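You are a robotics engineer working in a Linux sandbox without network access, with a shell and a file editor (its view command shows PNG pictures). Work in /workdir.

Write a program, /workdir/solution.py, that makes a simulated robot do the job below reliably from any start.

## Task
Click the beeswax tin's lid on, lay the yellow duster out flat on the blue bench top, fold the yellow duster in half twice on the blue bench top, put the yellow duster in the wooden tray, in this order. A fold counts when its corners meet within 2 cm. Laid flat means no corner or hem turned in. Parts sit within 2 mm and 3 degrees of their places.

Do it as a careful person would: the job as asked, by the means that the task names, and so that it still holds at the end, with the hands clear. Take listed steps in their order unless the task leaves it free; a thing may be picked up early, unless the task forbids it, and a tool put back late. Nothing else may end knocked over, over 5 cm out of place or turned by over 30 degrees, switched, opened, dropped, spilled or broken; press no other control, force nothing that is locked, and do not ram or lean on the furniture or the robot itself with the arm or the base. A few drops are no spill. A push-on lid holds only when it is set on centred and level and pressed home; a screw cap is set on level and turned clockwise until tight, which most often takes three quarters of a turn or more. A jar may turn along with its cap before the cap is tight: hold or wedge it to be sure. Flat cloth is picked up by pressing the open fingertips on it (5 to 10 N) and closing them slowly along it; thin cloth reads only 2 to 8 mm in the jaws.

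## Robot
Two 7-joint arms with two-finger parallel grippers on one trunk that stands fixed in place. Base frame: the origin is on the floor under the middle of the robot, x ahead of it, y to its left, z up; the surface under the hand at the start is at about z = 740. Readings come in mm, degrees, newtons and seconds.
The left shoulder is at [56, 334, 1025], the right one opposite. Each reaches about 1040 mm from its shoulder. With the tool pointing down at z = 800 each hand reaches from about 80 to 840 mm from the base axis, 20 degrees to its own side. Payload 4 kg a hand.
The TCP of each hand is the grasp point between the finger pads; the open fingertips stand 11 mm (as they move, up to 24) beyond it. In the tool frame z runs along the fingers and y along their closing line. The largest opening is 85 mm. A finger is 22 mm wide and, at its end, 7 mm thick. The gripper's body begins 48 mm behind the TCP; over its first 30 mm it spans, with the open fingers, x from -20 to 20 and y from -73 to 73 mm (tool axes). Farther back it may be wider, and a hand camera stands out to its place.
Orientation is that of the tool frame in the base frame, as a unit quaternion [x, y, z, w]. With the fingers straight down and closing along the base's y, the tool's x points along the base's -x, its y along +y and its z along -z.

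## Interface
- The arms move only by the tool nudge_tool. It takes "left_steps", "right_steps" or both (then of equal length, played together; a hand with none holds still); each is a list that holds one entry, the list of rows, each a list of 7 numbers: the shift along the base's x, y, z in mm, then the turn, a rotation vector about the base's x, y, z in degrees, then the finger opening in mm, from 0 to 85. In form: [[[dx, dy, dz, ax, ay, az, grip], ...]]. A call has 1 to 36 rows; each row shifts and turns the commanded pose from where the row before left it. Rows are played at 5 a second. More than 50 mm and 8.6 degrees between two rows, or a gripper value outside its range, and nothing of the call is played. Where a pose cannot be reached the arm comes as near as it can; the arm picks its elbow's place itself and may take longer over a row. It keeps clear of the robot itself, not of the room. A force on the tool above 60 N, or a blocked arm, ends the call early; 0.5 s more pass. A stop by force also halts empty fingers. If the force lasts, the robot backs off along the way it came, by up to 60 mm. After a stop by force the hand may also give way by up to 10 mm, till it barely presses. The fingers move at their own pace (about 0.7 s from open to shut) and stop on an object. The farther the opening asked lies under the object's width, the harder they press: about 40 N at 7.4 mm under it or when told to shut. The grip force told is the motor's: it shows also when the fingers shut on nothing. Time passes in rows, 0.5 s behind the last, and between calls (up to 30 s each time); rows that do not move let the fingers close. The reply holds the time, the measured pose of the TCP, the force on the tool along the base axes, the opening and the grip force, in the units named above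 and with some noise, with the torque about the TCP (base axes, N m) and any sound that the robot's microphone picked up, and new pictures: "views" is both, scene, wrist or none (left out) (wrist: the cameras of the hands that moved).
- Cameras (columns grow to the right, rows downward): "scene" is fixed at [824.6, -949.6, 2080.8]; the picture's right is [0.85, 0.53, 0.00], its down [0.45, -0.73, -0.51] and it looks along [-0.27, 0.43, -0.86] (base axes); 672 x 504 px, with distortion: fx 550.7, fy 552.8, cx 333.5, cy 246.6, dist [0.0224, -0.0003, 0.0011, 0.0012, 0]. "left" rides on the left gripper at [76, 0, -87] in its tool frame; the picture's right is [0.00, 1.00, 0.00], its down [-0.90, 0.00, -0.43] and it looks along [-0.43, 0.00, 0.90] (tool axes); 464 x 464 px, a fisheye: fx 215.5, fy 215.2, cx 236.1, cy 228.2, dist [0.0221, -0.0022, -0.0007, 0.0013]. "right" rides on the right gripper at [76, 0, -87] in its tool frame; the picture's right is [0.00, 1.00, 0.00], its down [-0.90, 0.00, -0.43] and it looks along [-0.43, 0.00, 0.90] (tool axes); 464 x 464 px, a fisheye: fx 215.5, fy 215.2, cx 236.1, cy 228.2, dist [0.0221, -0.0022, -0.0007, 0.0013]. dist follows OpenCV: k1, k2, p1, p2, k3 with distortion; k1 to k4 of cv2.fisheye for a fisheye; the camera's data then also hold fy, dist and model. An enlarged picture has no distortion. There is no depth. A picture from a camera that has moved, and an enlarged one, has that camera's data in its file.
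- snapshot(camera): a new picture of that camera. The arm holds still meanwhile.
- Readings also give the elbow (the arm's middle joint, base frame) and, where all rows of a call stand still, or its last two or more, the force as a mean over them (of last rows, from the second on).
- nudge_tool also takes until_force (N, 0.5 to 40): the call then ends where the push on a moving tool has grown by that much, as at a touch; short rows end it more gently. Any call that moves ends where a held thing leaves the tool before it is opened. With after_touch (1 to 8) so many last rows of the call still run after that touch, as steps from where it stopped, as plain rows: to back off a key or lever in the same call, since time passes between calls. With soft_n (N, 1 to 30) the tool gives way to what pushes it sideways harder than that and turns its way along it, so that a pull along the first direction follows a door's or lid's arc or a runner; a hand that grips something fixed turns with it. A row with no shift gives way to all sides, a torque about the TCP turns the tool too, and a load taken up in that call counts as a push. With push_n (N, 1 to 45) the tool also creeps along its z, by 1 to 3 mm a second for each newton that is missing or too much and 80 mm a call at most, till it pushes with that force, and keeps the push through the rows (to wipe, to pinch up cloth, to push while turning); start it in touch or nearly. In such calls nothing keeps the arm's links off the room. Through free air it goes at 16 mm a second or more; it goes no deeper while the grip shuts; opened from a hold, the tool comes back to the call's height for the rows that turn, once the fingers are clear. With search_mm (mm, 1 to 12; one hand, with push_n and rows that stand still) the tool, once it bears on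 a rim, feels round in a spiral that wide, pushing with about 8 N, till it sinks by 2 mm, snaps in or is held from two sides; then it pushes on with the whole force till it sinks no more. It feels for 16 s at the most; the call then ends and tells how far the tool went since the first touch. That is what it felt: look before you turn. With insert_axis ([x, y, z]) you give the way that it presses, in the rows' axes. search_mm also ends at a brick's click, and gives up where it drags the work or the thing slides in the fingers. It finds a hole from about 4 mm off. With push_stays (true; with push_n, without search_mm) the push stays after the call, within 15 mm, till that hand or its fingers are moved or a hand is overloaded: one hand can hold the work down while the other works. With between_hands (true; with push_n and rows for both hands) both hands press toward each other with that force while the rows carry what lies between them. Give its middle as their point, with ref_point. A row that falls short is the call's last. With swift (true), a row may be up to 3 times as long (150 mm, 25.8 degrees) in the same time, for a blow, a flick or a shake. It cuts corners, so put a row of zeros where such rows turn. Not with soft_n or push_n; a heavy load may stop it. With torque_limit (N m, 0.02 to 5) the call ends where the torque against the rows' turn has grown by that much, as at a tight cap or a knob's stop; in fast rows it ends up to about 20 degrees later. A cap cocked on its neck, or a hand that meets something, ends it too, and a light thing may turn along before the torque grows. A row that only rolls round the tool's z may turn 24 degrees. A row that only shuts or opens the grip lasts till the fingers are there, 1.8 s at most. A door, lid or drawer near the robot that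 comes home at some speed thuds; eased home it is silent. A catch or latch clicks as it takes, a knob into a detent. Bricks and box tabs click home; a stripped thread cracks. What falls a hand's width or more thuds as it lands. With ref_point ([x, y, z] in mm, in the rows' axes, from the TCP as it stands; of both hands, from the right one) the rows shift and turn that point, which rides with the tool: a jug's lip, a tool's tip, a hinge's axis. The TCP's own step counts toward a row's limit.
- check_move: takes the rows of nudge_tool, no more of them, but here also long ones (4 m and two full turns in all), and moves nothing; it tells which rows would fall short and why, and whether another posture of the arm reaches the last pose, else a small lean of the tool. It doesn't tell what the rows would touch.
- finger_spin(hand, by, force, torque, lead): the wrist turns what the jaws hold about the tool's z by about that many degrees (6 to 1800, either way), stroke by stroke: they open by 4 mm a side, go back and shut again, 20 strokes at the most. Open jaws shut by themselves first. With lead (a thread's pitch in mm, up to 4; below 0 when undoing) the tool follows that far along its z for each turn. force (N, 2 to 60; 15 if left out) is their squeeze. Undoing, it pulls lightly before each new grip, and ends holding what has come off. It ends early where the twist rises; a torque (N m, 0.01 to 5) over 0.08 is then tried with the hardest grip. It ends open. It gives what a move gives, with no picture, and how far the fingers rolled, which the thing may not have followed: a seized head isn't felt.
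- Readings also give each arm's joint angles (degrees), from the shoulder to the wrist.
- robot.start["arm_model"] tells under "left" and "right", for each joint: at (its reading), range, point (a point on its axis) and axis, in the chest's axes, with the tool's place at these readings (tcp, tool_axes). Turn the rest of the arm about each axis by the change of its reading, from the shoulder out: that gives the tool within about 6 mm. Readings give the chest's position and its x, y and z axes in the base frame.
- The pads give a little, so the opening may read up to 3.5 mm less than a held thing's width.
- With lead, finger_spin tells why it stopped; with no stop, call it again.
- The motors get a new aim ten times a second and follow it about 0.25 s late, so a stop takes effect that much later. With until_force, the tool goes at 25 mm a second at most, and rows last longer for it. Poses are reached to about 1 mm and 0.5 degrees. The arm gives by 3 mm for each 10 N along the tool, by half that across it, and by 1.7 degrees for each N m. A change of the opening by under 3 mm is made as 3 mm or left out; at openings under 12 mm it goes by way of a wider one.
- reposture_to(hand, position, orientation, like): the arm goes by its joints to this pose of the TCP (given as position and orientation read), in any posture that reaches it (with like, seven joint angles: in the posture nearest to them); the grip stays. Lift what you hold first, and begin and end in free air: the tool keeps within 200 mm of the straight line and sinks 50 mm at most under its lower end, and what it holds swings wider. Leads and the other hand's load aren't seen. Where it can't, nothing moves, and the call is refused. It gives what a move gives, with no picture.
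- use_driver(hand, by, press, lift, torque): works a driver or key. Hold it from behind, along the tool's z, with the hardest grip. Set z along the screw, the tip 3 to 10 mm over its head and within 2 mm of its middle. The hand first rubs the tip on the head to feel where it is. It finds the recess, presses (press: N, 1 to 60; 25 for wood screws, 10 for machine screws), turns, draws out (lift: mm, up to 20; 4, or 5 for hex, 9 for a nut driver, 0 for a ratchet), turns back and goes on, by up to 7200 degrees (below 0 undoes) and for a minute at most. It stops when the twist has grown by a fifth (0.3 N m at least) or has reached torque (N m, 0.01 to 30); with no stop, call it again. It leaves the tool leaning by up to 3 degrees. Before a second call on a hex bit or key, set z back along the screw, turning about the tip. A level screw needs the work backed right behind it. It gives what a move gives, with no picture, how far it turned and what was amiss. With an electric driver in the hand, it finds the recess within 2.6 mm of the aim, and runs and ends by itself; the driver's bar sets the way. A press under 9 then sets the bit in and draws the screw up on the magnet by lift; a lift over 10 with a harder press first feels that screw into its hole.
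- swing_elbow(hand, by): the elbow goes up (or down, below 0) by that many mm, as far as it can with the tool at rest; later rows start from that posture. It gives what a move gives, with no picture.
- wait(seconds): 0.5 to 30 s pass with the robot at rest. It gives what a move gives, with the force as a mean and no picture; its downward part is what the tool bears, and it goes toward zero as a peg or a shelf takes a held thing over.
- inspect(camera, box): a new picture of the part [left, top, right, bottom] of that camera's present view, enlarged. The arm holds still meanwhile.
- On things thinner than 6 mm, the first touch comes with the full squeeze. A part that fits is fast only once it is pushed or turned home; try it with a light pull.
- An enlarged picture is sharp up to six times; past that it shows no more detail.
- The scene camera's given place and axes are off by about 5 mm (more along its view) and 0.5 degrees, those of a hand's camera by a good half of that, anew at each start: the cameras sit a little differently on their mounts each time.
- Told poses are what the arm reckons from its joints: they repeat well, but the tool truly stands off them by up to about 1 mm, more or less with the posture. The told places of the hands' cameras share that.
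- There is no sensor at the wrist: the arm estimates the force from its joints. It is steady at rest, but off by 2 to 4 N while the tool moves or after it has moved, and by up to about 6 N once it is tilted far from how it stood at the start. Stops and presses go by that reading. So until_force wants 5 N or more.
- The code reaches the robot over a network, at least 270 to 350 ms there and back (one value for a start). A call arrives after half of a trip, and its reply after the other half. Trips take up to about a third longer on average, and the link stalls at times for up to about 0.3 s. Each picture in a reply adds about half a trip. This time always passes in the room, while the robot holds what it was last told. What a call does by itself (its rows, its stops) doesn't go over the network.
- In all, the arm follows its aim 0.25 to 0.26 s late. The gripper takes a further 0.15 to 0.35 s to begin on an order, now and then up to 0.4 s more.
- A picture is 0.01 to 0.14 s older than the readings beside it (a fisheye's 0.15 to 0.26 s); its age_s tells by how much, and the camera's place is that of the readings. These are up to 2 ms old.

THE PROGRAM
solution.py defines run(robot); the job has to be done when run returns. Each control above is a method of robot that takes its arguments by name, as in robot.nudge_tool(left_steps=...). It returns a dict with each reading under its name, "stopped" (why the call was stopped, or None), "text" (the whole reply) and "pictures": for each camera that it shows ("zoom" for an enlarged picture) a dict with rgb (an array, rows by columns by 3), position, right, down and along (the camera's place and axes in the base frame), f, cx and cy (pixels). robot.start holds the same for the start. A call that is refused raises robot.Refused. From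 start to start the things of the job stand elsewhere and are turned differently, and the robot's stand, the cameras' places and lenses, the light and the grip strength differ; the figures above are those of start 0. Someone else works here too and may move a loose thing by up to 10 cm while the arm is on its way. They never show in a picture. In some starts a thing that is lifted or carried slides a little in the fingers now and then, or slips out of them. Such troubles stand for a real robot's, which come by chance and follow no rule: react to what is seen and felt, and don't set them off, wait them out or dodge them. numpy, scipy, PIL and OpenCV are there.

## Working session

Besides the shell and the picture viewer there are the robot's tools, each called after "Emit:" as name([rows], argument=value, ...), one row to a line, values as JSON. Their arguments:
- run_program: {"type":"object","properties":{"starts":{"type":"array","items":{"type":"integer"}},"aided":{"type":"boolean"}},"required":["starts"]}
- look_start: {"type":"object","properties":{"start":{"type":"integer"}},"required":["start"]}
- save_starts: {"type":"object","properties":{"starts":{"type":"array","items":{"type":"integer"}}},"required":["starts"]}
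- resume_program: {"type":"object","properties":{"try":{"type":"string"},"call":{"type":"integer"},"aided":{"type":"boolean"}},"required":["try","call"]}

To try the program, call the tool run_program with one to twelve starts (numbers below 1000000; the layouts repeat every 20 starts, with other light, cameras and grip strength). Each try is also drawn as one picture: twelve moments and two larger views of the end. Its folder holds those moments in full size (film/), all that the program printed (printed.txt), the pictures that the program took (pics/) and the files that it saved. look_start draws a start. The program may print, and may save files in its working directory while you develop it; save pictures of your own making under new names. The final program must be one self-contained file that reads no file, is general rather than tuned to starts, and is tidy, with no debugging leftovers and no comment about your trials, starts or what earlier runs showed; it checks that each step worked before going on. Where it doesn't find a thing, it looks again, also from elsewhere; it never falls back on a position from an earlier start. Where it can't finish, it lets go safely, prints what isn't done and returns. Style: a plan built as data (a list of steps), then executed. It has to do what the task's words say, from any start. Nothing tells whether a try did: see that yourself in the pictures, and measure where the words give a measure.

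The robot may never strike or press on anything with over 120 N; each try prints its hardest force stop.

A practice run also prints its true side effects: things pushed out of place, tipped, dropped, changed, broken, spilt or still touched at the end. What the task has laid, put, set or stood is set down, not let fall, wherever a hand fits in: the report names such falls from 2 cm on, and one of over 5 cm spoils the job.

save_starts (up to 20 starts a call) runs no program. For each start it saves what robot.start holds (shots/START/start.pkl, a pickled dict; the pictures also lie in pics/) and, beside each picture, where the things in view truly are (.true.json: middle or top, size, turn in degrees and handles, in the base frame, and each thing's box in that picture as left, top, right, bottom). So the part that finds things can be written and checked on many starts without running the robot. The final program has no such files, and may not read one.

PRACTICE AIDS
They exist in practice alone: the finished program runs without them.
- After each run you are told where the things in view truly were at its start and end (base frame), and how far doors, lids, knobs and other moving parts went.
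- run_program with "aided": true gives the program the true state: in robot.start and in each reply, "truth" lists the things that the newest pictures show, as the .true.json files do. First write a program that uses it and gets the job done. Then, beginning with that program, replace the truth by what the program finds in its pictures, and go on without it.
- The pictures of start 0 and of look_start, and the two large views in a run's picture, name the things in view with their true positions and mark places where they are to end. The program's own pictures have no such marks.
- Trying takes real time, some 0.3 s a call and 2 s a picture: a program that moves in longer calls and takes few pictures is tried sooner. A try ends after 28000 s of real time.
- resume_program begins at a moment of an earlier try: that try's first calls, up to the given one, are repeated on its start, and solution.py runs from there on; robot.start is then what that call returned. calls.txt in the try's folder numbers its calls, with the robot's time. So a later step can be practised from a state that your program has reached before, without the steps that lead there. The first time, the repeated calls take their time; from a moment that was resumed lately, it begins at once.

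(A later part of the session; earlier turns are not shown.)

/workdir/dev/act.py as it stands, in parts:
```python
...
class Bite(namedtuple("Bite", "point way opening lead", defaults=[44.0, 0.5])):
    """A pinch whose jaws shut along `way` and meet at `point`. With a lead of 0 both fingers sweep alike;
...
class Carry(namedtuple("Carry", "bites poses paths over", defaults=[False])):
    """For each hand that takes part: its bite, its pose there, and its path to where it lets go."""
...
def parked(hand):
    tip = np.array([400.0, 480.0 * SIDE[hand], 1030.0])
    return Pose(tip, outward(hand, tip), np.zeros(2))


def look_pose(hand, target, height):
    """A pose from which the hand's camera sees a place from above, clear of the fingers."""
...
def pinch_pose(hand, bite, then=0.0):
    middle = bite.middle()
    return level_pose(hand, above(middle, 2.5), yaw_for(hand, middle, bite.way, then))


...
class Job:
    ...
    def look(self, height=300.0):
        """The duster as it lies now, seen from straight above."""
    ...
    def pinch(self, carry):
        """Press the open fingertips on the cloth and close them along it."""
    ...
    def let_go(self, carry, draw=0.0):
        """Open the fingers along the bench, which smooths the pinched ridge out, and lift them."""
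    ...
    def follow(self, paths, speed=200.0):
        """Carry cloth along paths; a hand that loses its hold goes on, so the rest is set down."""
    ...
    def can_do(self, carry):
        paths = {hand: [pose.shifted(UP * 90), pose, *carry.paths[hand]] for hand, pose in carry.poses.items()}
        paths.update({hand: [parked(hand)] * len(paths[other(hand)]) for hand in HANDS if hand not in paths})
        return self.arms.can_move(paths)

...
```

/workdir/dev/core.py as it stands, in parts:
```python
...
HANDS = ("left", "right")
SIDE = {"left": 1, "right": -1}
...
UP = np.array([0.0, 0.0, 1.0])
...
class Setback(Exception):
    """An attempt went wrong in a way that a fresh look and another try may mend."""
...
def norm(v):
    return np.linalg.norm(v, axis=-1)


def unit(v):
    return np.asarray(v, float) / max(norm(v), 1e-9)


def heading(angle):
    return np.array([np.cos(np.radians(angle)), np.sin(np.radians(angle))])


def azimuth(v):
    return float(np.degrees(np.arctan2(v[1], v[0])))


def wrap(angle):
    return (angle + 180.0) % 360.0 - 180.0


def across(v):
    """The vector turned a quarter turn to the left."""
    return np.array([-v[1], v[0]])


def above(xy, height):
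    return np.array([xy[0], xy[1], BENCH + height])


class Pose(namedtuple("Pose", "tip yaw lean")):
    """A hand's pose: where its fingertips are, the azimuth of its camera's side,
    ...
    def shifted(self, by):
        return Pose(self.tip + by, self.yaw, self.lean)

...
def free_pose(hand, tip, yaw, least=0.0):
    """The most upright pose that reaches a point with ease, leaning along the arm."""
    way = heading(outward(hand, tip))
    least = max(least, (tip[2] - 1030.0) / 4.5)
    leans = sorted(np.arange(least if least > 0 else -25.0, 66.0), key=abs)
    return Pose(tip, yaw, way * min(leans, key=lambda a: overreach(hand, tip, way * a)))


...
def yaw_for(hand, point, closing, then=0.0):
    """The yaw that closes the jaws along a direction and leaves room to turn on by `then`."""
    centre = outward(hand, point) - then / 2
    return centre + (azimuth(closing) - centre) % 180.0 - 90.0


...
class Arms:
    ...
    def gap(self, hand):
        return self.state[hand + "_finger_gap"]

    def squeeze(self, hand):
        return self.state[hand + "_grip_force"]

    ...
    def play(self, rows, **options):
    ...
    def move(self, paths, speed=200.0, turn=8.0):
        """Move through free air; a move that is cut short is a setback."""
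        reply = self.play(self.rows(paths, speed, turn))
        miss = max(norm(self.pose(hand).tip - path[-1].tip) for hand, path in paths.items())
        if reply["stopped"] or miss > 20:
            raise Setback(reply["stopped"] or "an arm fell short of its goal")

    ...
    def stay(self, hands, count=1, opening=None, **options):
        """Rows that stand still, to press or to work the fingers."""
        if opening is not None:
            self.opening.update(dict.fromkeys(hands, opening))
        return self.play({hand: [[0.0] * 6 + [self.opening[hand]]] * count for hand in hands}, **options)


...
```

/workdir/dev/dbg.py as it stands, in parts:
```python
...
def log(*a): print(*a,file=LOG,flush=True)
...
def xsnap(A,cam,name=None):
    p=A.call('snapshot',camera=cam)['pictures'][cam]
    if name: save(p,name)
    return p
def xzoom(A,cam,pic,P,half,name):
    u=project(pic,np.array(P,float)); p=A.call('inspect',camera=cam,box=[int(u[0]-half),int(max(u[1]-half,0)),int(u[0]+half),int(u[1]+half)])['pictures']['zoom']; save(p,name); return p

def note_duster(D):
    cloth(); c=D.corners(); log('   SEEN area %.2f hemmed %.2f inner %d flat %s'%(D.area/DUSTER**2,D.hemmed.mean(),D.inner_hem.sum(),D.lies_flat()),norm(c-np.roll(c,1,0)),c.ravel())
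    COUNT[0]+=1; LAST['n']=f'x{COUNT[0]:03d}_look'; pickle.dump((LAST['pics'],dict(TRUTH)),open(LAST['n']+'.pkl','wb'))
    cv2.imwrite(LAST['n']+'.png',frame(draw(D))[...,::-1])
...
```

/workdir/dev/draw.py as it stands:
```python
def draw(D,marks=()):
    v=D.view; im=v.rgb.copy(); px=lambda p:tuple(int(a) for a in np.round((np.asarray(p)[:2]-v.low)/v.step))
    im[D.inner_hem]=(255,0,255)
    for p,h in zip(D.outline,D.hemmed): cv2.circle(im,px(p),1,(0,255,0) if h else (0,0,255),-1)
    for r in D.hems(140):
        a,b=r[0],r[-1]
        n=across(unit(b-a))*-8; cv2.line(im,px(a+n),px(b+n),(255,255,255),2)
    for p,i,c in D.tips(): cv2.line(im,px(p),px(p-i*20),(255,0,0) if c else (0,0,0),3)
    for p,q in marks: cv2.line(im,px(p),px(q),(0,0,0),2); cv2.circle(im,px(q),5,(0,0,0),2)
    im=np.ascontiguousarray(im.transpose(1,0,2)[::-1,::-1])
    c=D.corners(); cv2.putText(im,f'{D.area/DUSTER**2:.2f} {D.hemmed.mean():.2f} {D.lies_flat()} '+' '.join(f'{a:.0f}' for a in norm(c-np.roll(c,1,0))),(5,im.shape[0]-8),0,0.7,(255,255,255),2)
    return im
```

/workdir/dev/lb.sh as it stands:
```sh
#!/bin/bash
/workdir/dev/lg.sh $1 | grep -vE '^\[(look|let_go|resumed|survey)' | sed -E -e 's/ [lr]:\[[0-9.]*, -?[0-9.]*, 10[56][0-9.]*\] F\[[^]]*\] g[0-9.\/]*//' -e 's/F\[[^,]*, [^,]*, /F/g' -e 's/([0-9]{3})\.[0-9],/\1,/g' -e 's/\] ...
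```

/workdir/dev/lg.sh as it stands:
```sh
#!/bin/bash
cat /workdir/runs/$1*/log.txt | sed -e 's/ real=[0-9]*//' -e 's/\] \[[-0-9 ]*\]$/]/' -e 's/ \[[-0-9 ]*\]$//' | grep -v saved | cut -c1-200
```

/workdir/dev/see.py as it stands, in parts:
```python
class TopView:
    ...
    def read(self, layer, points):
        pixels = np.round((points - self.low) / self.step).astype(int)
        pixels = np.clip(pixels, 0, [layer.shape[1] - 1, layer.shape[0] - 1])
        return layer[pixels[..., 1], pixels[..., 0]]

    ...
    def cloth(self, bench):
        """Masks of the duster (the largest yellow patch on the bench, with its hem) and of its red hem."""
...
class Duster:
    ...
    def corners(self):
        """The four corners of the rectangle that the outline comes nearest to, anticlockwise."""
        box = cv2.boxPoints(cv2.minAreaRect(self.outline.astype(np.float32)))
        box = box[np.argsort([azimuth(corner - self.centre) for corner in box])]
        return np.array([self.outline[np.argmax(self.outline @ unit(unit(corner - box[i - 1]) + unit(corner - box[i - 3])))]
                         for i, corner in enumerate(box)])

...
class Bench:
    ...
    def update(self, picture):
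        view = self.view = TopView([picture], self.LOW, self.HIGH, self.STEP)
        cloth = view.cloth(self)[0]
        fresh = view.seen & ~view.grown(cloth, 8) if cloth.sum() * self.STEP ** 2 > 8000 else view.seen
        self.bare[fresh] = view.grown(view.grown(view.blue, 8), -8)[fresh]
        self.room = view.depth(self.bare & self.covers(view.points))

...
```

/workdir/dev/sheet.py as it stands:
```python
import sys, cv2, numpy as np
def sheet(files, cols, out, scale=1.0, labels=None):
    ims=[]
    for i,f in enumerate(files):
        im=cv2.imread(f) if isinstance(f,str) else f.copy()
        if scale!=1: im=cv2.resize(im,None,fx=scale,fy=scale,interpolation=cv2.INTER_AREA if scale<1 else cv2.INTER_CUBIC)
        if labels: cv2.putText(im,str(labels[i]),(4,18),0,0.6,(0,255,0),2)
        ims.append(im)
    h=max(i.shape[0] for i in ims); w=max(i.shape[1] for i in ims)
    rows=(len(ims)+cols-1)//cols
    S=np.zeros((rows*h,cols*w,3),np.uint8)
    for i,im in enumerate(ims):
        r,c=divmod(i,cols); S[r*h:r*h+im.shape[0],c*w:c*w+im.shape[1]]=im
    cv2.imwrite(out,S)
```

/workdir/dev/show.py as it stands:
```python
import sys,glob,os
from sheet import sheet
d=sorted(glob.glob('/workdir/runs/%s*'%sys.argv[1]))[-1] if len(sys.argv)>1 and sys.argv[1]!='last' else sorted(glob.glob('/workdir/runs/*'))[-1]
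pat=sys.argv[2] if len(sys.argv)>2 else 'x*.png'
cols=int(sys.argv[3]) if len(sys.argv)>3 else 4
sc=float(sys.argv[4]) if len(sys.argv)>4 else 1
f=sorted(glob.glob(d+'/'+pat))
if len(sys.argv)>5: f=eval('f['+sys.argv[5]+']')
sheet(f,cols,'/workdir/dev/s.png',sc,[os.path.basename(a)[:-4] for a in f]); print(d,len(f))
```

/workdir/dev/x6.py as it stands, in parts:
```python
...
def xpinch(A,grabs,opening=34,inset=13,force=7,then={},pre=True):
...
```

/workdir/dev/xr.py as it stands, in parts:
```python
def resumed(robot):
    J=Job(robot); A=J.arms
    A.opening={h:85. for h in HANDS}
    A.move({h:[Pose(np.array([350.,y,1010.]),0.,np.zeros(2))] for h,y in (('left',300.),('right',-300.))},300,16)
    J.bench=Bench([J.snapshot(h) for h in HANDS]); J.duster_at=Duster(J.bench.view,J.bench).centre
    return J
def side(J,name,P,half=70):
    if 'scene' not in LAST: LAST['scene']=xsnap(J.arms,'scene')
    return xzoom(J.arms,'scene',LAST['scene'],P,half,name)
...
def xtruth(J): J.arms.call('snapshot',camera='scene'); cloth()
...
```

```bash
cd /workdir/dev; cat > xf.py <<'E'
def fold_plan(grips, layers, lean=0.0, long=0.0):
    """grips: hand -> (source, target, aside (vector), slant, lip, opening)"""
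    bites,poses,paths={}, {}, {}
    middle=np.mean([g[0]+g[2] for g in grips.values()],0)
    for hand,(S,T,aside,slant,lip,opening) in grips.items():
        w=unit(T-S); n=across(w)*np.sign(across(w)@aside)
        way=w*np.cos(np.radians(slant))+n*np.sin(np.radians(slant)); back=way-2*(way@w)*w
        bite=Bite(S+aside+way*(lip+opening),way,opening)
        dest=T+aside+back*(lip+opening)+w*long
        turn=wrap(azimuth(-back)-azimuth(way))
        if lean:
            tilt=unit(middle-S-aside)*lean; drop=11*np.sin(np.radians(lean))
            pose=Pose(above(bite.middle(),2.5+drop+2*(layers-1)),yaw_for(hand,bite.point,way,turn),tilt)
            at=lambda p,h,s: Pose(above(p,h+drop),pose.yaw+turn*s,tilt)
        else:
            pose=pinch_pose(hand,bite,turn)
            if pose is None: return None
            at=lambda p,h,s: free_pose(hand,above(p,h),pose.yaw+turn*s)
        R=norm(dest-bite.point)/2; low=4+4*layers
        paths[hand]=[at(bite.point+(dest-bite.point)*s,max(low,h*R),s) for s,h in ((0.04,0.25),(0.25,0.72),(0.5,0.9),(0.75,0.68),(0.97,0.22),(1,0))]
        bites[hand],poses[hand]=bite,pose
    return Carry(bites,poses,paths,True)
def dofold(J,c,tag,push=65):
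    A=J.arms; log('   can',J.can_do(c))
    J.pinch(c); side(J,tag+'pinch',here(J,c),40); cloth()
    J.follow({h:p[:3] for h,p in c.paths.items()},150); side(J,tag+'top',here(J,c)-UP*50,45); cloth()
    for h in c.bites: xsnap(A,h,tag+'wtop')
    J.follow({h:p[3:] for h,p in c.paths.items()},150); side(J,tag+'down',here(J,c),40); cloth()
    A.stay(c.bites,1,44.0); xtruth(J)
    for h in c.bites: xsnap(A,h,tag+'wopen')
    paths={}
    for h in c.bites:
        p=A.pose(h); q=p.shifted(np.r_[c.way(h,p)*push,0.]); paths[h]=[q,q.shifted(UP*80)]
    A.move(paths,[100,200])
    J.duster_at=np.mean([(p[-1].tip[:2]*0.75+0.25*c.bites[h].point) for h,p in c.paths.items()],0)
    D=J.look(); note_duster(D); side(J,tag+'end',above(D.centre,0),45)
    C=corners(); log('   DIST',[f'{i}{j}:{norm(C[i]-C[j]):.0f}' for i in range(4) for j in range(i)]); return D
def here(J,c): return np.mean([J.arms.pose(h).tip for h in c.bites],0)
def sides(D):
    C=D.corners(); out=[]
    for k in range(4):
        a,b=C[k],C[(k+1)%4]; u=unit(b-a); s=(D.outline-a)@u; d=abs((D.outline-a)@across(u))
        out.append(D.hemmed[(d<20)&(s>20)&(s<norm(b-a)-20)].mean())
    return C,np.array(out)
def xfoldA(J,D,direction,slant=45,lip=13,opening=44.,long=0.):
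    C=D.corners(); k=int(np.argmax([unit(C[(k+2)%4]-C[(k+1)%4])@heading(direction) for k in range(4)]))
    a,b,tb,ta=(C[(k+i)%4] for i in range(4)); n=unit(b-a); off=0.01 if slant else 14
    g=[(a,ta,n*off,slant,lip,opening),(b,tb,-n*off,slant,lip,opening)]
    cs=[fold_plan(dict(zip(HANDS,o)),1,0,long) for o in sorted((g,g[::-1]),key=lambda o:o[1][0][1]-o[0][0][1])]
    return dofold(J,next(c for c in cs if c and J.can_do(c)),'A')
def xfoldB(J,D,direction,mode,lip=9,opening=44.,long=0.):
    C,H=sides(D); L=norm(np.roll(C,-1,0)-C); log('   sides',L,H*10); k=int(np.argmax(H+L/100))
    S,T=C[k],C[(k+1)%4]; n=across(unit(T-S)); wide=(L[k-1]+L[(k+1)%4])/2
    if (T-S)@heading(direction)<0: S,T=T,S
    if mode=='two':
        g=[(S,T,n*16,0,lip,opening),(S,T,n*(wide-18),0,lip,opening)]
        cs=[fold_plan(dict(zip(HANDS,o)),2,22,long) for o in sorted((g,g[::-1]),key=lambda o:o[1][2][1]-o[0][2][1])]
    else: cs=[fold_plan({h:(S,T,n*mode,0,lip,opening)},2,0,long) for h in sorted(HANDS,key=lambda h:-SIDE[h]*D.centre[1])]
    return dofold(J,next(c for c in cs if c and J.can_do(c)),'B')
def xtray(J,D,lip=-3,opening=50.):
    A=J.arms; C,H=sides(D); k=int(np.argmax(H+np.roll(H,1))); S=C[k]; way=unit(unit(C[k-1]-S)+unit(C[(k+1)%4]-S)); log('   sides',H*10,'stack',S)
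    t=TRUTH['duster tray']; c0=np.array(t['top'][:2]); bite=Bite(S+way*(lip+opening),way,opening); half=norm(C[k-2]-S)/2
    opts=[]
    for a in (45,135,225,315):
        w=heading(t['yaw']+a); end=c0+w*(half-lip-opening); turn=wrap(azimuth(-w)-azimuth(way)); pose=pinch_pose('right',bite,turn)
        if pose is None: continue
        start=end-w*260
        route=[(bite.point,0,60),(bite.point+way*60,0,200),((bite.point+start)/2,0.5,260),(start,1,260),(end-w*215,1,195),(end-w*60,1,70),(end-w*8,1,36),(end,1,13)]
        cr=Carry({'right':bite},{'right':pose},{'right':[free_pose('right',above(p,h),pose.yaw+turn*s) for p,s,h in route]})
        opts.append((abs(turn)+60*(start[0]<330),cr,w))
    _,cr,w=next(o for o in sorted(opts,key=lambda o:o[0]) if J.can_do(o[1]))
    J.pinch(cr); side(J,'Tpinch',here(J,cr),35); xsnap(A,'right','Tw'); cloth()
    J.follow({'right':cr.paths['right'][:4]}); side(J,'Thang',here(J,cr)-UP*100,50); cloth()
    J.follow({'right':cr.paths['right'][4:]},120); side(J,'Tdown',above(c0,10),50); cloth()
    J.let_go(cr,0); A.opening['right']=85.; A.move({'right':[look_pose('right',c0,300)]}); p=xsnap(A,'right'); xzoom(A,'right',p,above(c0,10),85,'Tend'); side(J,'Tend',above(c0,10),50); cloth()
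    C=corners(); log('   DIST',[f'{i}{j}:{norm(C[i]-C[j]):.0f}' for i in range(4) for j in range(i)])
E
cat > e15.py <<'E'
def run(robot):
    J=resumed(robot); A=J.arms; xtruth(J)
    D=J.look(); note_duster(D)
    D=xfoldA(J,D,180)
    D=xfoldB(J,D,-90,70)
    xtray(J,D)
E
./mk.sh core.py see.py act.py draw.py dbg.py xr.py xf.py e15.py; python3 -c "import ast;ast.parse(open('../solution.py').read())"
```

```text
(no output)
```

Emit:
resume_program(try="runs/020_start7", call=101, aided=true)

```text
start 7: the program crashed; ended at 228 s after 19 calls; force stops 0; side effects: none; picture: runs/021_start7/film.png
truly, at the start (base frame, mm): beeswax tin middle [493.0, 283.0, 754.0], turned -9.0 degrees; beeswax lid middle [410.0, 443.0, 745.0], turned 58.0 degrees; yellow duster middle [425.0, -65.0, 759.0], its own corners [[462.0, -10.0, 741.0], [544.0, -85.0, 741.0], [397.0, -27.0, 789.0], [397.0, 20.0, 741.0]], 22% lying open; blue bench top top [628.0, -10.0, 740.0], turned -90.0 degrees; duster tray top [491.0, -460.0, 745.0], turned -91.0 degrees; pink t-shirt middle [798.0, 425.0, 776.0], its own corners (two of the hem, then the upper outer ends) [[728.0, 423.0, 746.0], [789.0, 424.0, 746.0], [828.0, 329.0, 745.0], [741.0, 506.0, 749.0]], the middle of its top edge [883.0, 427.0, 747.0], 19% lying open; wash basket middle [793.0, 420.0, 777.0], turned -90.0 degrees
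truly, at the end (base frame, mm): beeswax tin middle [493.0, 283.0, 754.0], turned -9.0 degrees; beeswax lid middle [410.0, 443.0, 745.0], turned 58.0 degrees; yellow duster middle [540.0, 13.0, 741.0], its own corners [[385.0, -152.0, 747.0], [712.0, -144.0, 741.0], [696.0, 186.0, 741.0], [370.0, 171.0, 748.0]], 99% lying open; blue bench top top [628.0, -10.0, 740.0], turned -90.0 degrees; duster tray top [491.0, -460.0, 745.0], turned -91.0 degrees; wash basket middle [793.0, 420.0, 777.0], turned -90.0 degrees; pink t-shirt middle [798.0, 425.0, 776.0], its own corners (two of the hem, then the upper outer ends) [[728.0, 423.0, 746.0], [789.0, 424.0, 746.0], [828.0, 329.0, 745.0], [741.0, 506.0, 749.0]], the middle of its top edge [883.0, 427.0, 747.0], 19% lying open; folded pink t-shirt middle [755.0, -435.0, 771.0], turned -89.0 degrees; folded pink t-shirt middle [765.0, -431.0, 750.0], turned -91.0 degrees; wooden tray middle [491.0, -460.0, 755.0], turned -91.0 degrees
Traceback (most recent call last):
  File "solution.py", line 962, in run
    D=xfoldA(J,D,180)
  File "solution.py", line 932, in xfoldA
    return dofold(J,next(c for c in cs if c and J.can_do(c)),'A')
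  File "solution.py", line 907, in dofold
    J.pinch(c); side(J,tag+'pinch',here(J,c),40); cloth()
    ~~~~~~~^^^
  File "solution.py", line 651, in pinch
    raise Setback("the pinch did not take the cloth")
<run_path>.Setback: the pinch did not take the cloth
```

```bash
cd /workdir/dev; ./lg.sh 021 | cut -c1-220; cut -c1-60 ../runs/021_start7/calls.txt | tail -22 | head -10
```

```text
[resumed] t=203.4 #1 l:[350.8, 299.3, 1033.2] F[0.0, -1.4, -0.8] g84.9/0.0 r:[349.4, -300.6, 1033.1] F[-0.5, -0.1, -1.0] g85.2/0.1
   cloth [[384, -153, 748], [714, -145, 745], [700, 188, 741], [367, 171, 748]] 749.0 1.0
[look] t=207.8 #5 l:[398.7, 478.8, 1053.7] F[0.6, -1.1, -0.8] g84.9/0.0 r:[425.9, -53.9, 1063.2] F[0.3, -0.4, -0.7] g85.2/0.1
   cloth [[384, -153, 748], [714, -145, 745], [700, 188, 741], [367, 171, 748]] 749.0 1.0
   SEEN area 1.03 hemmed 1.00 inner 0 flat True [329.2 331.8 336.2 331.2] [ 388.9 -153.1  720.6 -145.3  702.6  190.5  371.7  175.6]
   check: every row is in reach
   check: every row is in reach
   can True
[pinch] t=215.9 #13 l:[678.6, 164.6, 765.2] F[-0.7, -0.9, 0.6] g44.7/0.0 r:[695.9, -119.7, 765.4] F[-1.7, 0.0, -1.0] g44.4/0.0
[pinch] t=218.7 #14 l:[680.5, 164.6, 763.3] F[-1.3, 0.1, 6.7] g44.7/1.7 r:[697.4, -119.6, 762.8] F[-0.9, -1.1, 7.6] g44.7/0.5
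[pinch] t=220.7 #15 l:[666.4, 148.6, 765.4] F[1.8, -1.2, 8.0] g0.0/17.2 r:[683.0, -104.8, 765.3] F[-0.4, -0.6, 9.7] g3.9/2.6
[pinch] t=222.3 #16 l:[664.8, 149.1, 765.8] F[2.7, -1.9, 2.2] g0.0/16.8 r:[681.8, -104.4, 765.2] F[-0.3, -0.1, 2.5] g2.4/20.5
[let_go] t=223.8 #17 l:[664.6, 149.2, 765.7] F[2.6, -1.7, 4.6] g0.0/17.0 r:[681.8, -104.3, 765.2] F[-1.2, -0.6, 5.2] g2.4/20.5
[let_go] t=225.7 #18 l:[678.8, 164.6, 763.4] F[-0.9, -2.5, 3.1] g44.1/0.7 r:[696.1, -118.4, 763.0] F[-1.9, 1.7, 3.3] g44.4/0.4
[let_go] t=228.0 #19 l:[678.4, 165.8, 850.2] F[-0.7, -0.8, 2.3] g44.1/0.1 r:[696.0, -119.4, 849.2] F[-0.5, -0.2, -1.9] g44.4/0.0
99 196.9 s nudge_tool
100 200.3 s nudge_tool
101 200.6 s snapshot
102 203.4 s nudge_tool
103 203.8 s snapshot
104 204.3 s snapshot
105 205.0 s snapshot
106 207.8 s nudge_tool
107 208.2 s snapshot
108 208.9 s inspect
```

View /workdir/runs/021_start7/film.png

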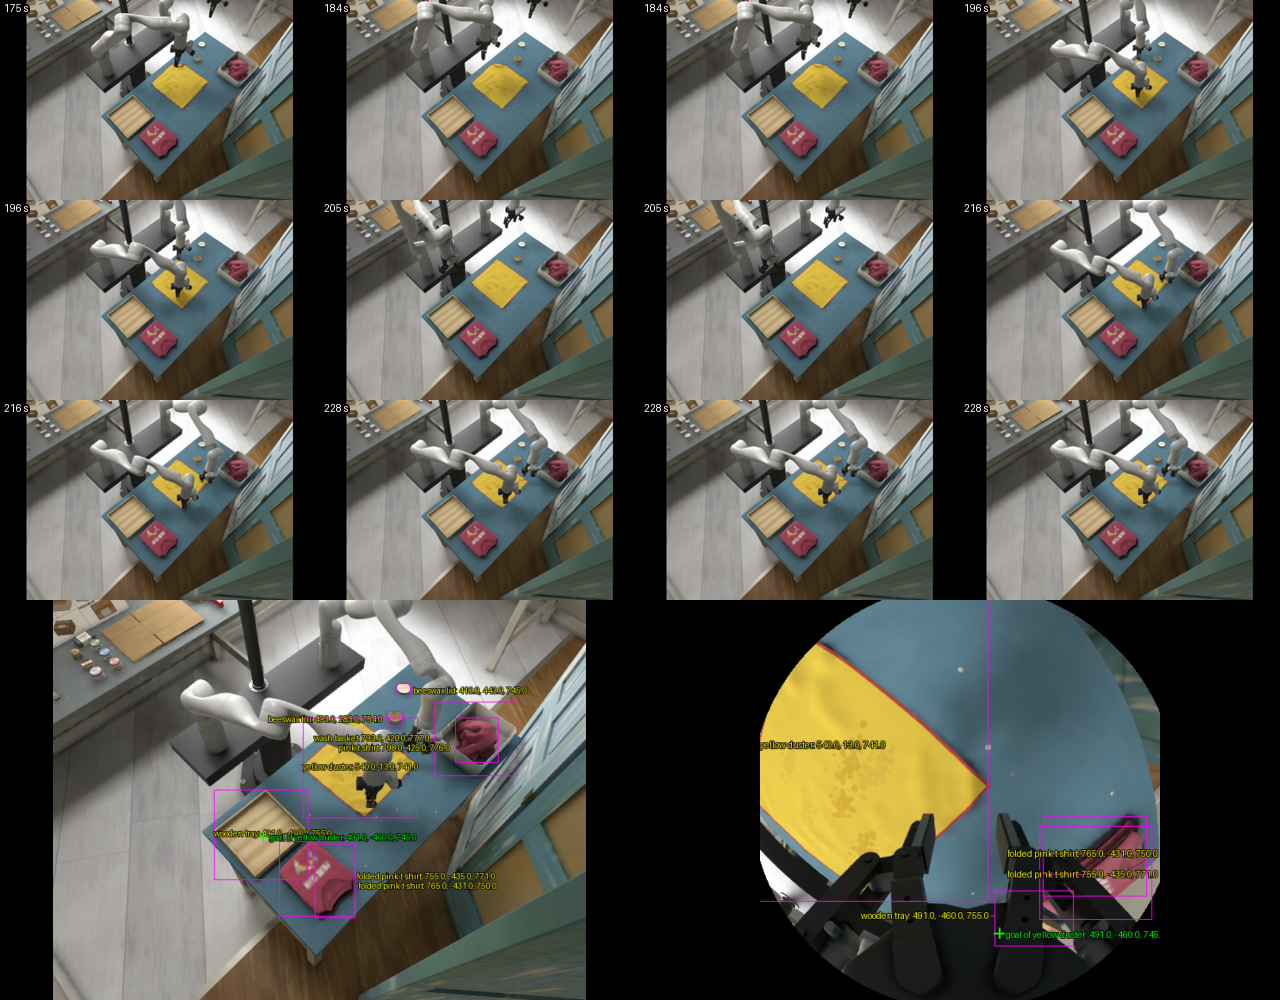

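```bash
cd /workdir/runs; grep -c "CARRY" 01[2-9]*/log.txt | tr '\n' ' '; echo; grep -H "SETBACK" 01[2-9]*/log.txt; cd ../dev; ./lb.sh 012 170 | grep -E "^\[pinch|SETBACK|CARRY" | awk '/CARRY/{printf "\n%s\n",substr($0,1,60); next} {print}' | sed -E 's/\[pinch\] t=[0-9.]* #[0-9]*//; s/\[[0-9]{3}, -?[0-9.]*, /[/g' | cut -c1-80 | awk 'BEGIN{RS="\n\n"} {gsub(/\n/," |"); print substr($0,1,330)}' | head -40
```

```text
012_start0/log.txt:4 012_start1/log.txt:4 012_start2/log.txt:4 012_start3/log.txt:4 012_start4/log.txt:4 012_start5/log.txt:4 012_start6/log.txt:4 012_start7/log.txt:4 013_start7/log.txt:1 014_start7/log.txt:0 015_start7/log.txt:4 016_start7/log.txt:0 017_start7/log.txt:1 018_start7/log.txt:1 019_start7/log.txt:1 
012_start2/log.txt:SETBACK an arm fell short of its goal
012_start5/log.txt:SETBACK the pinch did not take the cloth
012_start6/log.txt:SETBACK the pinch did not take the cloth
012_start6/log.txt:SETBACK the pinch did not take the cloth
012_start7/log.txt:SETBACK the pinch did not take the cloth
015_start7/log.txt:SETBACK the pinch did not take the cloth
 |   CARRY right bite [ 411.  -102.8] az 179 yaw 89 lean [0. 0 | r:[765.3] F2.8 g44.0/0.6 | r:[764.5] F7.7 g44.4/1.4 | r:[767.0] F7.7 g2.4/39.9
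   CARRY left bite [547.8 106.2] az -65 yaw 25 lean [0. 0.]  | l:[765.4] F1.6 g44.4/0.0 | l:[763.2] F9.3 g44.8/1.4 | l:[765.4] F8.3 g2.4/25.2
   CARRY right bite [ 572.4 -182.5] az 83 yaw -7 lean [ 0. - | r:[764.6] F1.3 g44.8/0.0 | r:[763.2] F8.5 g45.2/0.7 | r:[765.5] F12.2 g2.4/39.5
   CARRY left bite [551.3 162. ] az -101 yaw -11 lean [ 0. - | l:[765.1] F2.2 g44.0/0.1 r:[766.2] F0.1 g44.4/0.1 | l:[763.7] F8.0 g44.0/1.2 r:[763.4] F8.8 g44.8/1.5 | l:[765.7] F8.9 g2.8/5.2 r:[765.8] F7.6 g2.8/4.0 | l:[766.2] F1.4 g3.6/0.3 r:[766.3] F0.7 g3.2/0.8 | l:[765.9] F3.0 g2.4/39.6 r:[766.0] F2.2 g2.0/39.9
   CARRY right bite [ 498.9 -119.1] az 176 yaw -94 lean [-0. | r:[765.8] F3.1 g43.5/0.2 | r:[764.6] F9.1 g44.2/2.2 | r:[767.2] F11.3 g3.5/12.4
   CARRY left bite [561.4 231.1] az -147 yaw -57 lean [ 0. - | l:[765.6] F1.4 g44.5/0.2 r:[766.5] F2.7 g44.2/0.4 | l:[763.5] F7.5 g44.8/1.3 r:[764.8] F7.5 g44.5/1.6 | l:[766.4] F8.4 g10.2/38.5 r:[767.0] F8.9 g4.5/42.7
   CARRY left bite [ 693. -122.] az 81 yaw -9 lean [17.8 -2. | l:[766.3] F2.8 g44.2/0.6 r:[765.1] F1.1 g44.2/0.0 | l:[765.6] F6.9 g44.5/1.4 r:[762.9] F8.3 g44.2/1.0 | l:[768.4] F8.6 g6.4/16.1 r:[765.5] F9.9 g2.6/23.2
   CARRY left bite [655.1 -75.4] az 116 yaw -154 lean [14.4  | l:[765.9] F1.8 g44.5/0.6 r:[765.4] F1.7 g43.5/0.1 | l:[765.7] F7.3 g44.8/1.7 r:[763.2] F8.1 g44.2/0.8 | l:[767.6] F8.0 g2.6/33.2 r:[765.2] F8.4 g2.6/42.7
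   CARRY right bite [576.8 -84. ] az 170 yaw -100 lean [-0.  | r:[766.0] F4.6 g44.1/0.1 | r:[765.4] F8.9 g44.1/1.8 | r:[767.4] F9.9 g2.9/27.9
   CARRY left bite [619.6 -20.2] az 152 yaw -118 lean [-0. - | l:[766.2] F3.0 g44.1/0.0 r:[763.4] F1.9 g44.7/0.1 | l:[764.7] F7.0 g44.1/0.0 r:[762.8] F9.6 g45.2/1.3 | l:[767.4] F9.1 g10.4/25.3 r:[765.3] F7.9 g2.9/7.2 | l:[767.3] F10.8 g10.4/25.1 r:[765.3] F7.9 g3.5/0.1 | l:[767.3] F10.1 g10.4/25.3 r:[765.2] F9.2 g2.3/27.9 |SETBA
   CARRY right bite [ 480.1 -110.7] az 27 yaw 117 lean [-0.  | r:[765.6] F2.3 g44.4/0.2 | r:[763.0] F8.5 g44.4/0.6 | r:[765.3] F9.8 g2.0/27.9
   CARRY right bite [ 438.5 -180. ] az 58 yaw 148 lean [-0.  | r:[765.0] F3.4 g44.4/0.0 | r:[763.9] F7.1 g44.7/0.7 | r:[766.6] F10.6 g6.7/24.3
   CARRY right bite [479.6 -29.1] az 170 yaw -100 lean [-0.  | r:[766.5] F4.7 g43.9/0.0 | r:[765.6] F8.1 g44.4/0.1 | r:[767.3] F11.3 g10.8/25.3
   CARRY right bite [ 457.3 -150. ] az 86 yaw -4 lean [ 0. - | r:[764.9] F1.2 g43.7/0.0 | r:[763.4] F7.3 g43.9/0.7 | r:[765.5] F9.9 g2.3/26.1
   CARRY left bite [405.4 -58.1] az 24 yaw -66 lean [ 0. -0. | l:[765.6] F1.0 g44.4/0.1 r:[766.2] F2.3 g43.9/0.6 | l:[763.9] F8.1 g44.9/1.2 r:[764.3] F8.4 g44.4/0.4 | l:[766.7] F8.6 g3.2/9.4 r:[766.8] F8.5 g4.4/8.3 | l:[767.5] F-0.3 g3.7/1.0 r:[767.3] F2.7 g14.0/0.1 | l:[767.3] F0.2 g2.3/26.1 r:[767.5] F2.3 g4.4/6.7
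   CARRY left bite [655.9  78.1] az -167 yaw -77 lean [ 0. - | l:[765.3] F-0.1 g44.4/0.1 r:[765.2] F1.7 g43.9/0.1 | l:[763.1] F8.7 g44.9/2.0 r:[763.9] F7.7 g43.9/0.3 | l:[765.6] F9.4 g3.9/5.9 r:[766.0] F7.9 g3.2/4.4 | l:[765.8] F3.8 g3.9/1.1 r:[766.5] F1.9 g3.9/0.1 | l:[766.0] F2.6 g3.2/25.8 r:[766.2] F3.4 g2.3/25.4
   CARRY right bite [375.4 -81.5] az 168 yaw -102 lean [-0.  | r:[766.2] F2.0 g43.7/0.4 | r:[765.1] F7.1 g44.0/1.7 | r:[767.0] F7.8 g2.8/36.8
   CARRY left bite [518.9 -42.4] az 150 yaw -120 lean [-0. - | l:[766.3] F3.1 g44.0/0.3 r:[764.0] F-1.0 g44.0/0.0 | l:[765.2] F8.3 g44.0/0.9 r:[763.4] F7.7 g44.8/1.9 | l:[767.2] F9.1 g3.6/12.2 r:[765.7] F12.6 g3.1/12.3
   CARRY left bite [706.3 -59.7] az 90 yaw -0 lean [14.  -0. | l:[764.8] F3.2 g44.0/0.3 r:[764.4] F-1.2 g44.0/0.0 | l:[764.4] F6.7 g44.5/1.3 r:[763.3] F7.8 g44.5/1.2 | l:[767.0] F8.9 g7.6/20.3 r:[765.7] F9.3 g2.5/23.6
   CARRY left bite [673.3 117.3] az -87 yaw 3 lean [0. 0.] - | l:[767.3] F1.3 g44.0/0.0 r:[766.3] F0.2 g44.5/0.0 | l:[763.8] F7.0 g44.5/0.9 r:[763.2] F8.4 g44.8/1.4 | l:[766.2] F9.9 g2.8/11.8 r:[765.5] F10.5 g4.5/7.6 | l:[766.6] F3.3 g3.1/0.7 r:[766.0] F-0.1 g3.9/0.3 | l:[766.5] F3.6 g2.0/37.4 r:[765.7] F1.4 g2.0/36.6
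   CARRY right bite [468.4 -42.1] az -176 yaw -86 lean [ 0.  | r:[766.2] F0.4 g44.5/0.0 | r:[764.3] F7.9 g44.9/1.7 | r:[766.8] F11.5 g3.7/2.2 | r:[768.1] F-0.2 g4.1/1.3 | r:[767.6] F0.9 g2.7/34.8
   CARRY left bite [469.5  28.2] az 18 yaw -72 lean [ 0. -0. | l:[766.0] F0.7 g44.5/0.2 r:[766.4] F0.7 g43.9/0.0 | l:[763.6] F8.0 g44.9/1.4 r:[763.5] F8.2 g44.5/1.3 | l:[766.0] F9.8 g1.7/29.5 r:[766.1] F8.9 g2.7/12.5 |SETBACK the pinch did not take the cloth
   CARRY left bite [466.2  25.6] az 16 yaw -74 lean [ 0. -0. | l:[766.2] F-1.5 g44.5/0.0 r:[765.9] F0.6 g44.9/0.0 | l:[763.3] F7.8 g44.9/1.3 r:[763.0] F8.2 g44.9/0.8 | l:[765.7] F9.8 g2.0/21.4 r:[765.5] F9.1 g3.1/6.5 | l:[765.7] F9.8 g2.0/20.6 r:[765.7] F1.6 g4.1/0.1 | l:[765.7] F9.9 g2.0/21.5 r:[765.9] F0.4 g2.4/35.2
   CARRY left bite [630.2 119.5] az -123 yaw -33 lean [ 0. - | l:[766.1] F-1.7 g44.5/0.1 r:[765.9] F1.0 g44.5/0.1 | l:[763.3] F8.4 g44.9/1.2 r:[763.1] F7.7 g44.5/1.1 | l:[765.9] F10.8 g8.8/2.6 r:[765.5] F8.0 g2.4/28.6 | l:[766.1] F-0.7 g2.4/29.5 r:[765.5] F7.9 g2.0/35.7 | l:[766.0] F1.2 g2.4/34.5 r:[765.5] F7.8 g2.0/34.8
   CARRY right bite [561.  -95.4] az 162 yaw -108 lean [-0.  | r:[766.7] F4.0 g44.3/1.0 | r:[765.5] F7.6 g44.3/1.9 | r:[767.5] F8.8 g2.9/40.8
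   CARRY left bite [608.4 -52.2] az 171 yaw -99 lean [-0. -0 | l:[765.6] F-0.5 g44.3/0.1 r:[766.3] F-0.1 g44.3/0.0 | l:[763.1] F8.3 g44.6/1.9 r:[763.2] F7.8 g44.6/0.8 | l:[765.6] F9.9 g6.1/2.4 r:[765.4] F8.0 g2.5/17.2 | l:[765.8] F1.9 g3.6/0.1 r:[765.4] F8.8 g2.5/17.4 | l:[765.6] F1.3 g0.0/33.0 r:[765.4] F8.8 g2.5/18.0 |SETBACK 
   CARRY left bite [618.7 -44.9] az 171 yaw -99 lean [-0. -0 | l:[766.0] F0.1 g44.3/0.1 r:[765.7] F-0.4 g44.3/0.1 | l:[763.2] F6.9 g44.6/1.7 r:[763.1] F8.6 g44.6/2.0 | l:[766.3] F9.2 g1.1/39.9 r:[765.4] F7.6 g6.5/1.9 | l:[766.3] F9.5 g1.1/39.7 r:[766.0] F-1.9 g2.5/34.4 | l:[766.3] F9.5 g1.1/39.2 r:[765.7] F0.0 g2.5/31.1 |SETBACK
   CARRY left bite [623.9 -51.6] az 174 yaw -96 lean [-0. -0 | l:[765.2] F-0.9 g43.6/0.2 r:[765.0] F0.3 g43.9/0.0 | l:[763.5] F8.1 g43.9/1.2 r:[763.1] F6.6 g44.3/1.1 | l:[765.6] F7.8 g2.2/40.8 r:[765.6] F10.2 g5.8/1.9 | l:[765.6] F8.1 g2.2/40.8 r:[766.0] F1.3 g4.0/0.1 | l:[765.6] F8.1 g2.2/41.0 r:[765.9] F1.8 g2.5/40.7
   CARRY right bite [500.9 -78.2] az 170 yaw 80 lean [0. 0.] | r:[765.7] F1.2 g44.1/0.1 | r:[764.6] F8.5 g44.4/1.5 | r:[766.5] F10.3 g3.3/15.7
   CARRY left bite [698.9 131.9] az -91 yaw -1 lean [ 0. -0. | l:[765.7] F2.0 g44.1/0.0 | l:[763.1] F8.0 g44.4/0.8 | l:[765.5] F7.2 g2.7/10.2 | l:[766.0] F0.2 g3.9/0.4 | l:[765.7] F1.6 g2.7/20.7
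   CARRY left bite [377.4 -30.5] az 54 yaw -36 lean [ 0. -0. | l:[764.1] F0.7 g44.4/0.1 r:[765.5] F-1.5 g44.1/0.1 | l:[763.4] F8.0 g44.7/0.8 r:[763.3] F8.2 g44.7/1.0 | l:[765.6] F10.9 g4.8/7.3 r:[765.5] F8.4 g2.7/9.2 | l:[766.2] F0.6 g2.4/8.3 r:[765.7] F0.8 g3.6/0.0 | l:[766.2] F0.5 g2.4/9.1 r:[765.9] F-1.2 g2.4/20.7
   CARRY left bite [648.7 125.5] az -135 yaw -45 lean [ 0. - | l:[765.9] F1.2 g44.4/0.0 r:[765.5] F-0.2 g44.1/0.0 | l:[763.2] F8.5 g45.3/1.4 r:[762.8] F7.8 g44.7/0.8 | l:[765.5] F8.3 g2.7/7.6 r:[765.2] F9.3 g2.1/2.4 | l:[765.8] F2.1 g3.6/0.8 r:[765.6] F1.5 g3.6/0.1 | l:[765.7] F2.5 g2.4/20.6 r:[765.4] F1.3 g0.0/17.4 |SETBACK the
```

```bash
cd /workdir/dev; python3 - <<'E'
s=open('xf.py').read()
s=s.replace("def dofold(J,c,tag,push=65):", '''def xpinch(J,c,tag,f=10,staged=True):
    A=J.arms; todo=dict(c.bites)
    A.opening.update({h:b.opening for h,b in todo.items()})
    paths={h:[p.shifted(UP*90),p.shifted(UP*15),p] for h,p in c.poses.items()}
    paths.update({h:[parked(h)]*3 for h in HANDS if h not in todo})
    A.move(paths,[300,200,60],16)
    for k in range(3):
        A.stay(todo,5,push_n=f)
        log('   torque',*[np.array(A.state[h+'_ft_torque'])*100 for h in todo])
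        rows={}
        for h,b in todo.items():
            ops=np.r_[np.linspace(b.opening,14,6)[1:],0,0,0,0] if staged else np.zeros(6)
            sh=np.r_[-np.diff(np.r_[b.opening,ops[:6]]),0,0,0] if staged else b.opening*np.array([.4,.4,.16,.02,.02,0])
            rows[h]=[[*(b.way*b.lead*s),0.1*(-1)**i,0,0,0,o] for i,(s,o) in enumerate(zip(sh,ops))]
        A.opening.update(dict.fromkeys(todo,0.)); A.play(rows,push_n=f)
        if min(A.squeeze(h) for h in todo)<12: A.stay(todo,4,push_n=2)
        for h in todo: xsnap(A,h,tag+'wpinch')
        cloth()
        bad={h:b for h,b in todo.items() if not 1.9<A.gap(h)<25}
        if not bad: return
        J.let_go(Carry(bad,c.poses,None)); todo=bad
        A.move({h:[c.poses[h].shifted(UP*15),c.poses[h]] for h in bad},[200,60])
    raise Setback('no pinch')
def dofold(J,c,tag,push=65):''').replace("J.pinch(c); side(J,tag+'pinch'","xpinch(J,c,tag); side(J,tag+'pinch'").replace("J.pinch(cr); side(J,'Tpinch',here(J,cr),35); xsnap(A,'right','Tw');","xpinch(J,cr,'T'); side(J,'Tpinch',here(J,cr),35);")
open('xf.py','w').write(s)
E
cat > e15.py <<'E'
def run(robot):
    J=resumed(robot); A=J.arms; xtruth(J)
    D=J.look(); note_duster(D)
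    D=xfoldA(J,D,180,lip=20)
    D=xfoldB(J,D,-90,70,lip=-3)
    xtray(J,D)
E
./mk.sh core.py see.py act.py draw.py dbg.py xr.py xf.py e15.py; python3 -c "import ast;ast.parse(open('../solution.py').read())"
```

```text
(no output)
```

Emit:
resume_program(try="runs/020_start7", call=101, aided=true)

```text
start 7: the program ran to its end; ended at 303 s after 77 calls; force stops 0; side effects: none; picture: runs/022_start7/film.png
truly, at the start (base frame, mm): beeswax tin middle [493.0, 283.0, 754.0], turned -9.0 degrees; beeswax lid middle [410.0, 443.0, 745.0], turned 58.0 degrees; yellow duster middle [425.0, -65.0, 759.0], its own corners [[462.0, -10.0, 741.0], [544.0, -85.0, 741.0], [397.0, -27.0, 789.0], [397.0, 20.0, 741.0]], 22% lying open; blue bench top top [628.0, -10.0, 740.0], turned -90.0 degrees; duster tray top [491.0, -460.0, 745.0], turned -91.0 degrees; pink t-shirt middle [798.0, 425.0, 776.0], its own corners (two of the hem, then the upper outer ends) [[728.0, 423.0, 746.0], [789.0, 424.0, 746.0], [828.0, 329.0, 745.0], [741.0, 506.0, 749.0]], the middle of its top edge [883.0, 427.0, 747.0], 19% lying open; wash basket middle [793.0, 420.0, 777.0], turned -90.0 degrees
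truly, at the end (base frame, mm): beeswax tin middle [493.0, 283.0, 754.0], turned -9.0 degrees; beeswax lid middle [410.0, 443.0, 745.0], turned 58.0 degrees; yellow duster middle [498.0, -450.0, 761.0], its own corners [[419.0, -522.0, 746.0], [510.0, -483.0, 768.0], [504.0, -529.0, 746.0], [436.0, -506.0, 761.0]], 24% lying open; blue bench top top [628.0, -10.0, 740.0], turned -90.0 degrees; duster tray top [491.0, -460.0, 745.0], turned -91.0 degrees; wooden tray middle [491.0, -460.0, 755.0], turned -91.0 degrees; folded pink t-shirt middle [755.0, -435.0, 771.0], turned -89.0 degrees
```

```bash
cd /workdir/dev; ./lb.sh 022 200; python3 show.py 022 'x*.png' 6 0.55
```

```text
   cloth [[384, -153, 748], [714, -145, 745], [700, 188, 741], [367, 171, 748]] 749.0 1.0
   cloth [[384, -153, 748], [714, -145, 745], [700, 188, 741], [367, 171, 748]] 749.0 1.0
   SEEN area 1.03 hemmed 1.00 inner 0 flat True [329.2 331.9 333.8 333.8] [ 389.4 -153.4  721.1 -145.   704.9  188.4  371.4  175.4]
   check: every row is in reach
   check: every row is in reach
   can True
[xpinch] t=215.7 #13 l:[677, 158, 766.2] F3.3 g44.7/0.1 r:[691, -114, 766.1] F-0.8 g44.4/0.0
[xpinch] t=218.3 #14 l:[677, 157, 763.2] F8.5 g44.7/2.1 r:[692, -114, 762.7] F8.7 g44.7/1.2
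   torque [  7. -15.  -5.] [-14. -15.   9.]
[xpinch] t=221.0 #15 l:[665, 144, 765.4] F10.0 g2.1/20.8 r:[677, -98.8, 765.1] F9.9 g2.7/4.5
[xpinch] t=222.6 #16 l:[662, 142, 765.7] F2.7 g2.1/21.0 r:[675, -98.9, 765.2] F3.2 g2.7/4.4
   cloth [[387, -145, 748], [686, -115, 741], [668, 153, 741], [377, 177, 747]] 757.0 0.94
   cloth [[387, -145, 748], [686, -115, 741], [668, 153, 741], [377, 177, 747]] 757.0 0.94
[follow] t=227.3 #21 l:[538, 136, 870.7] F1.3 g1.2/20.7 r:[553, -104, 869.4] F-1.8 g2.7/5.1
   cloth [[377, -144, 748], [560, -107, 824], [585, 104, 831], [382, 177, 748]] 867.0 0.57
[follow] t=230.0 #25 l:[523, 135, 863.6] F0.7 g0.0/16.8 r:[537, -104, 862.7] F-1.1 g2.7/4.2
     > stopped in row 1 (left hand): the held thing left the tool; the commanded pose is now the measured one
[follow] t=232.2 #26 l:[417, 131, 770.6] F1.1 g0.0/16.5 r:[432, -106, 771.4] F-0.1 g2.7/4.5
   cloth [[364, -145, 748], [449, -94, 744], [432, 141, 778], [390, 175, 748]] 778.0 0.54
[dofold] t=235.0 #28 l:[418, 131, 770.8] F1.1 g44.4/0.2 r:[432, -106, 771.5] F-0.8 g44.4/0.0
   cloth [[364, -145, 748], [458, -96, 749], [447, 126, 789], [390, 175, 748]] 789.0 0.55
[dofold] t=238.9 #32 l:[370, 176, 850.6] F-0.7 g44.4/0.0 r:[388, -154, 850.8] F-0.8 g44.4/0.0
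   cloth [[363, -146, 748], [456, -98, 754], [418, 144, 744], [390, 175, 748]] 760.0 0.55
   SEEN area 0.57 hemmed 0.68 inner 1932 flat False [329.8 177.8 348.4 179. ] [ 365.6 -150.1  541.4 -177.4  568.4  170.   389.6  178.8]
   DIST ['10:105', '20:295', '21:245', '30:322', '31:281', '32:42']
   sides [177.8 348.4 179.  329.8] [10.  0. 10. 10.]
   check: every row is in reach
   check: every row is in reach
   can True
[xpinch] t=249.6 #42 l:[459, 154, 765.4] F0.6 g44.1/0.0
[xpinch] t=251.5 #43 l:[459, 153, 763.3] F9.4 g45.3/1.6
   torque [-2. 16. -1.]
[xpinch] t=254.1 #44 l:[458, 133, 766.1] F8.9 g3.3/20.8
   cloth [[363, -146, 747], [456, -98, 754], [421, 133, 758], [411, 168, 741]] 763.0 0.52
   cloth [[363, -146, 747], [456, -98, 754], [421, 133, 758], [411, 168, 741]] 763.0 0.52
[follow] t=257.5 #47 l:[445, 8.7, 870.2] F0.1 g3.3/20.8
   cloth [[363, -146, 747], [455, -98, 754], [407, 8, 862], [393, 42, 849]] 867.0 0.36
[follow] t=260.9 #50 l:[438, -114, 775.7] F2.9 g3.3/21.2
   cloth [[368, -146, 749], [463, -102, 742], [404, -114, 765], [387, -82, 760]] 793.0 0.28
[dofold] t=263.2 #52 l:[438, -114, 775.0] F0.3 g44.4/0.1
   cloth [[367, -147, 748], [463, -101, 743], [404, -133, 742], [374, -137, 754]] 792.0 0.28
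[dofold] t=266.4 #55 l:[434, -179, 854.9] F1.8 g44.4/0.1
   cloth [[366, -148, 746], [463, -101, 743], [403, -137, 742], [373, -144, 746]] 793.0 0.28
   SEEN area 0.28 hemmed 0.51 inner 814 flat False [158.7 177.8 154.8 185. ] [ 371.5 -146.5  546.7 -176.7  562.7  -22.7  381.    11.9]
   DIST ['10:108', '20:39', '21:70', '30:8', '31:100', '32:31']
   sides [10.  0.  0. 10.] stack [ 371.5 -146.5]
   check: every row is in reach
[xpinch] t=276.5 #61 r:[388, -133, 765.6] F0.3 g50.1/0.1
[xpinch] t=278.4 #62 r:[390, -132, 762.3] F10.3 g51.9/2.8
   torque [-22. -14.   7.]
[xpinch] t=281.1 #63 r:[409, -117, 766.9] F10.7 g2.7/10.2
[xpinch] t=282.7 #64 r:[409, -118, 767.6] F2.4 g2.7/10.3
   cloth [[384, -114, 741], [463, -101, 744], [410, -131, 742], [407, -116, 744]] 793.0 0.26
   cloth [[384, -114, 741], [463, -101, 744], [410, -131, 742], [407, -116, 744]] 793.0 0.26
[follow] t=288.4 #67 r:[629, -325, 1023.1] F-2.0 g2.7/10.4
   cloth [[604, -325, 993], [639, -342, 916], [604, -375, 921], [627, -324, 999]] 1021.0 0.13
[follow] t=294.2 #69 r:[442, -507, 774.9] F-0.2 g2.7/10.1
   cloth [[423, -512, 750], [511, -483, 766], [506, -528, 746], [441, -506, 751]] 808.0 0.23
[xtray] t=301.6 #74 r:[433, -442, 1063.1] F-1.8 g84.9/0.0
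   cloth [[419, -522, 746], [510, -483, 768], [504, -529, 746], [436, -506, 761]] 804.0 0.24
   DIST ['10:101', '20:85', '21:51', '30:28', '31:78', '32:73']
/workdir/runs/022_start7 26
```

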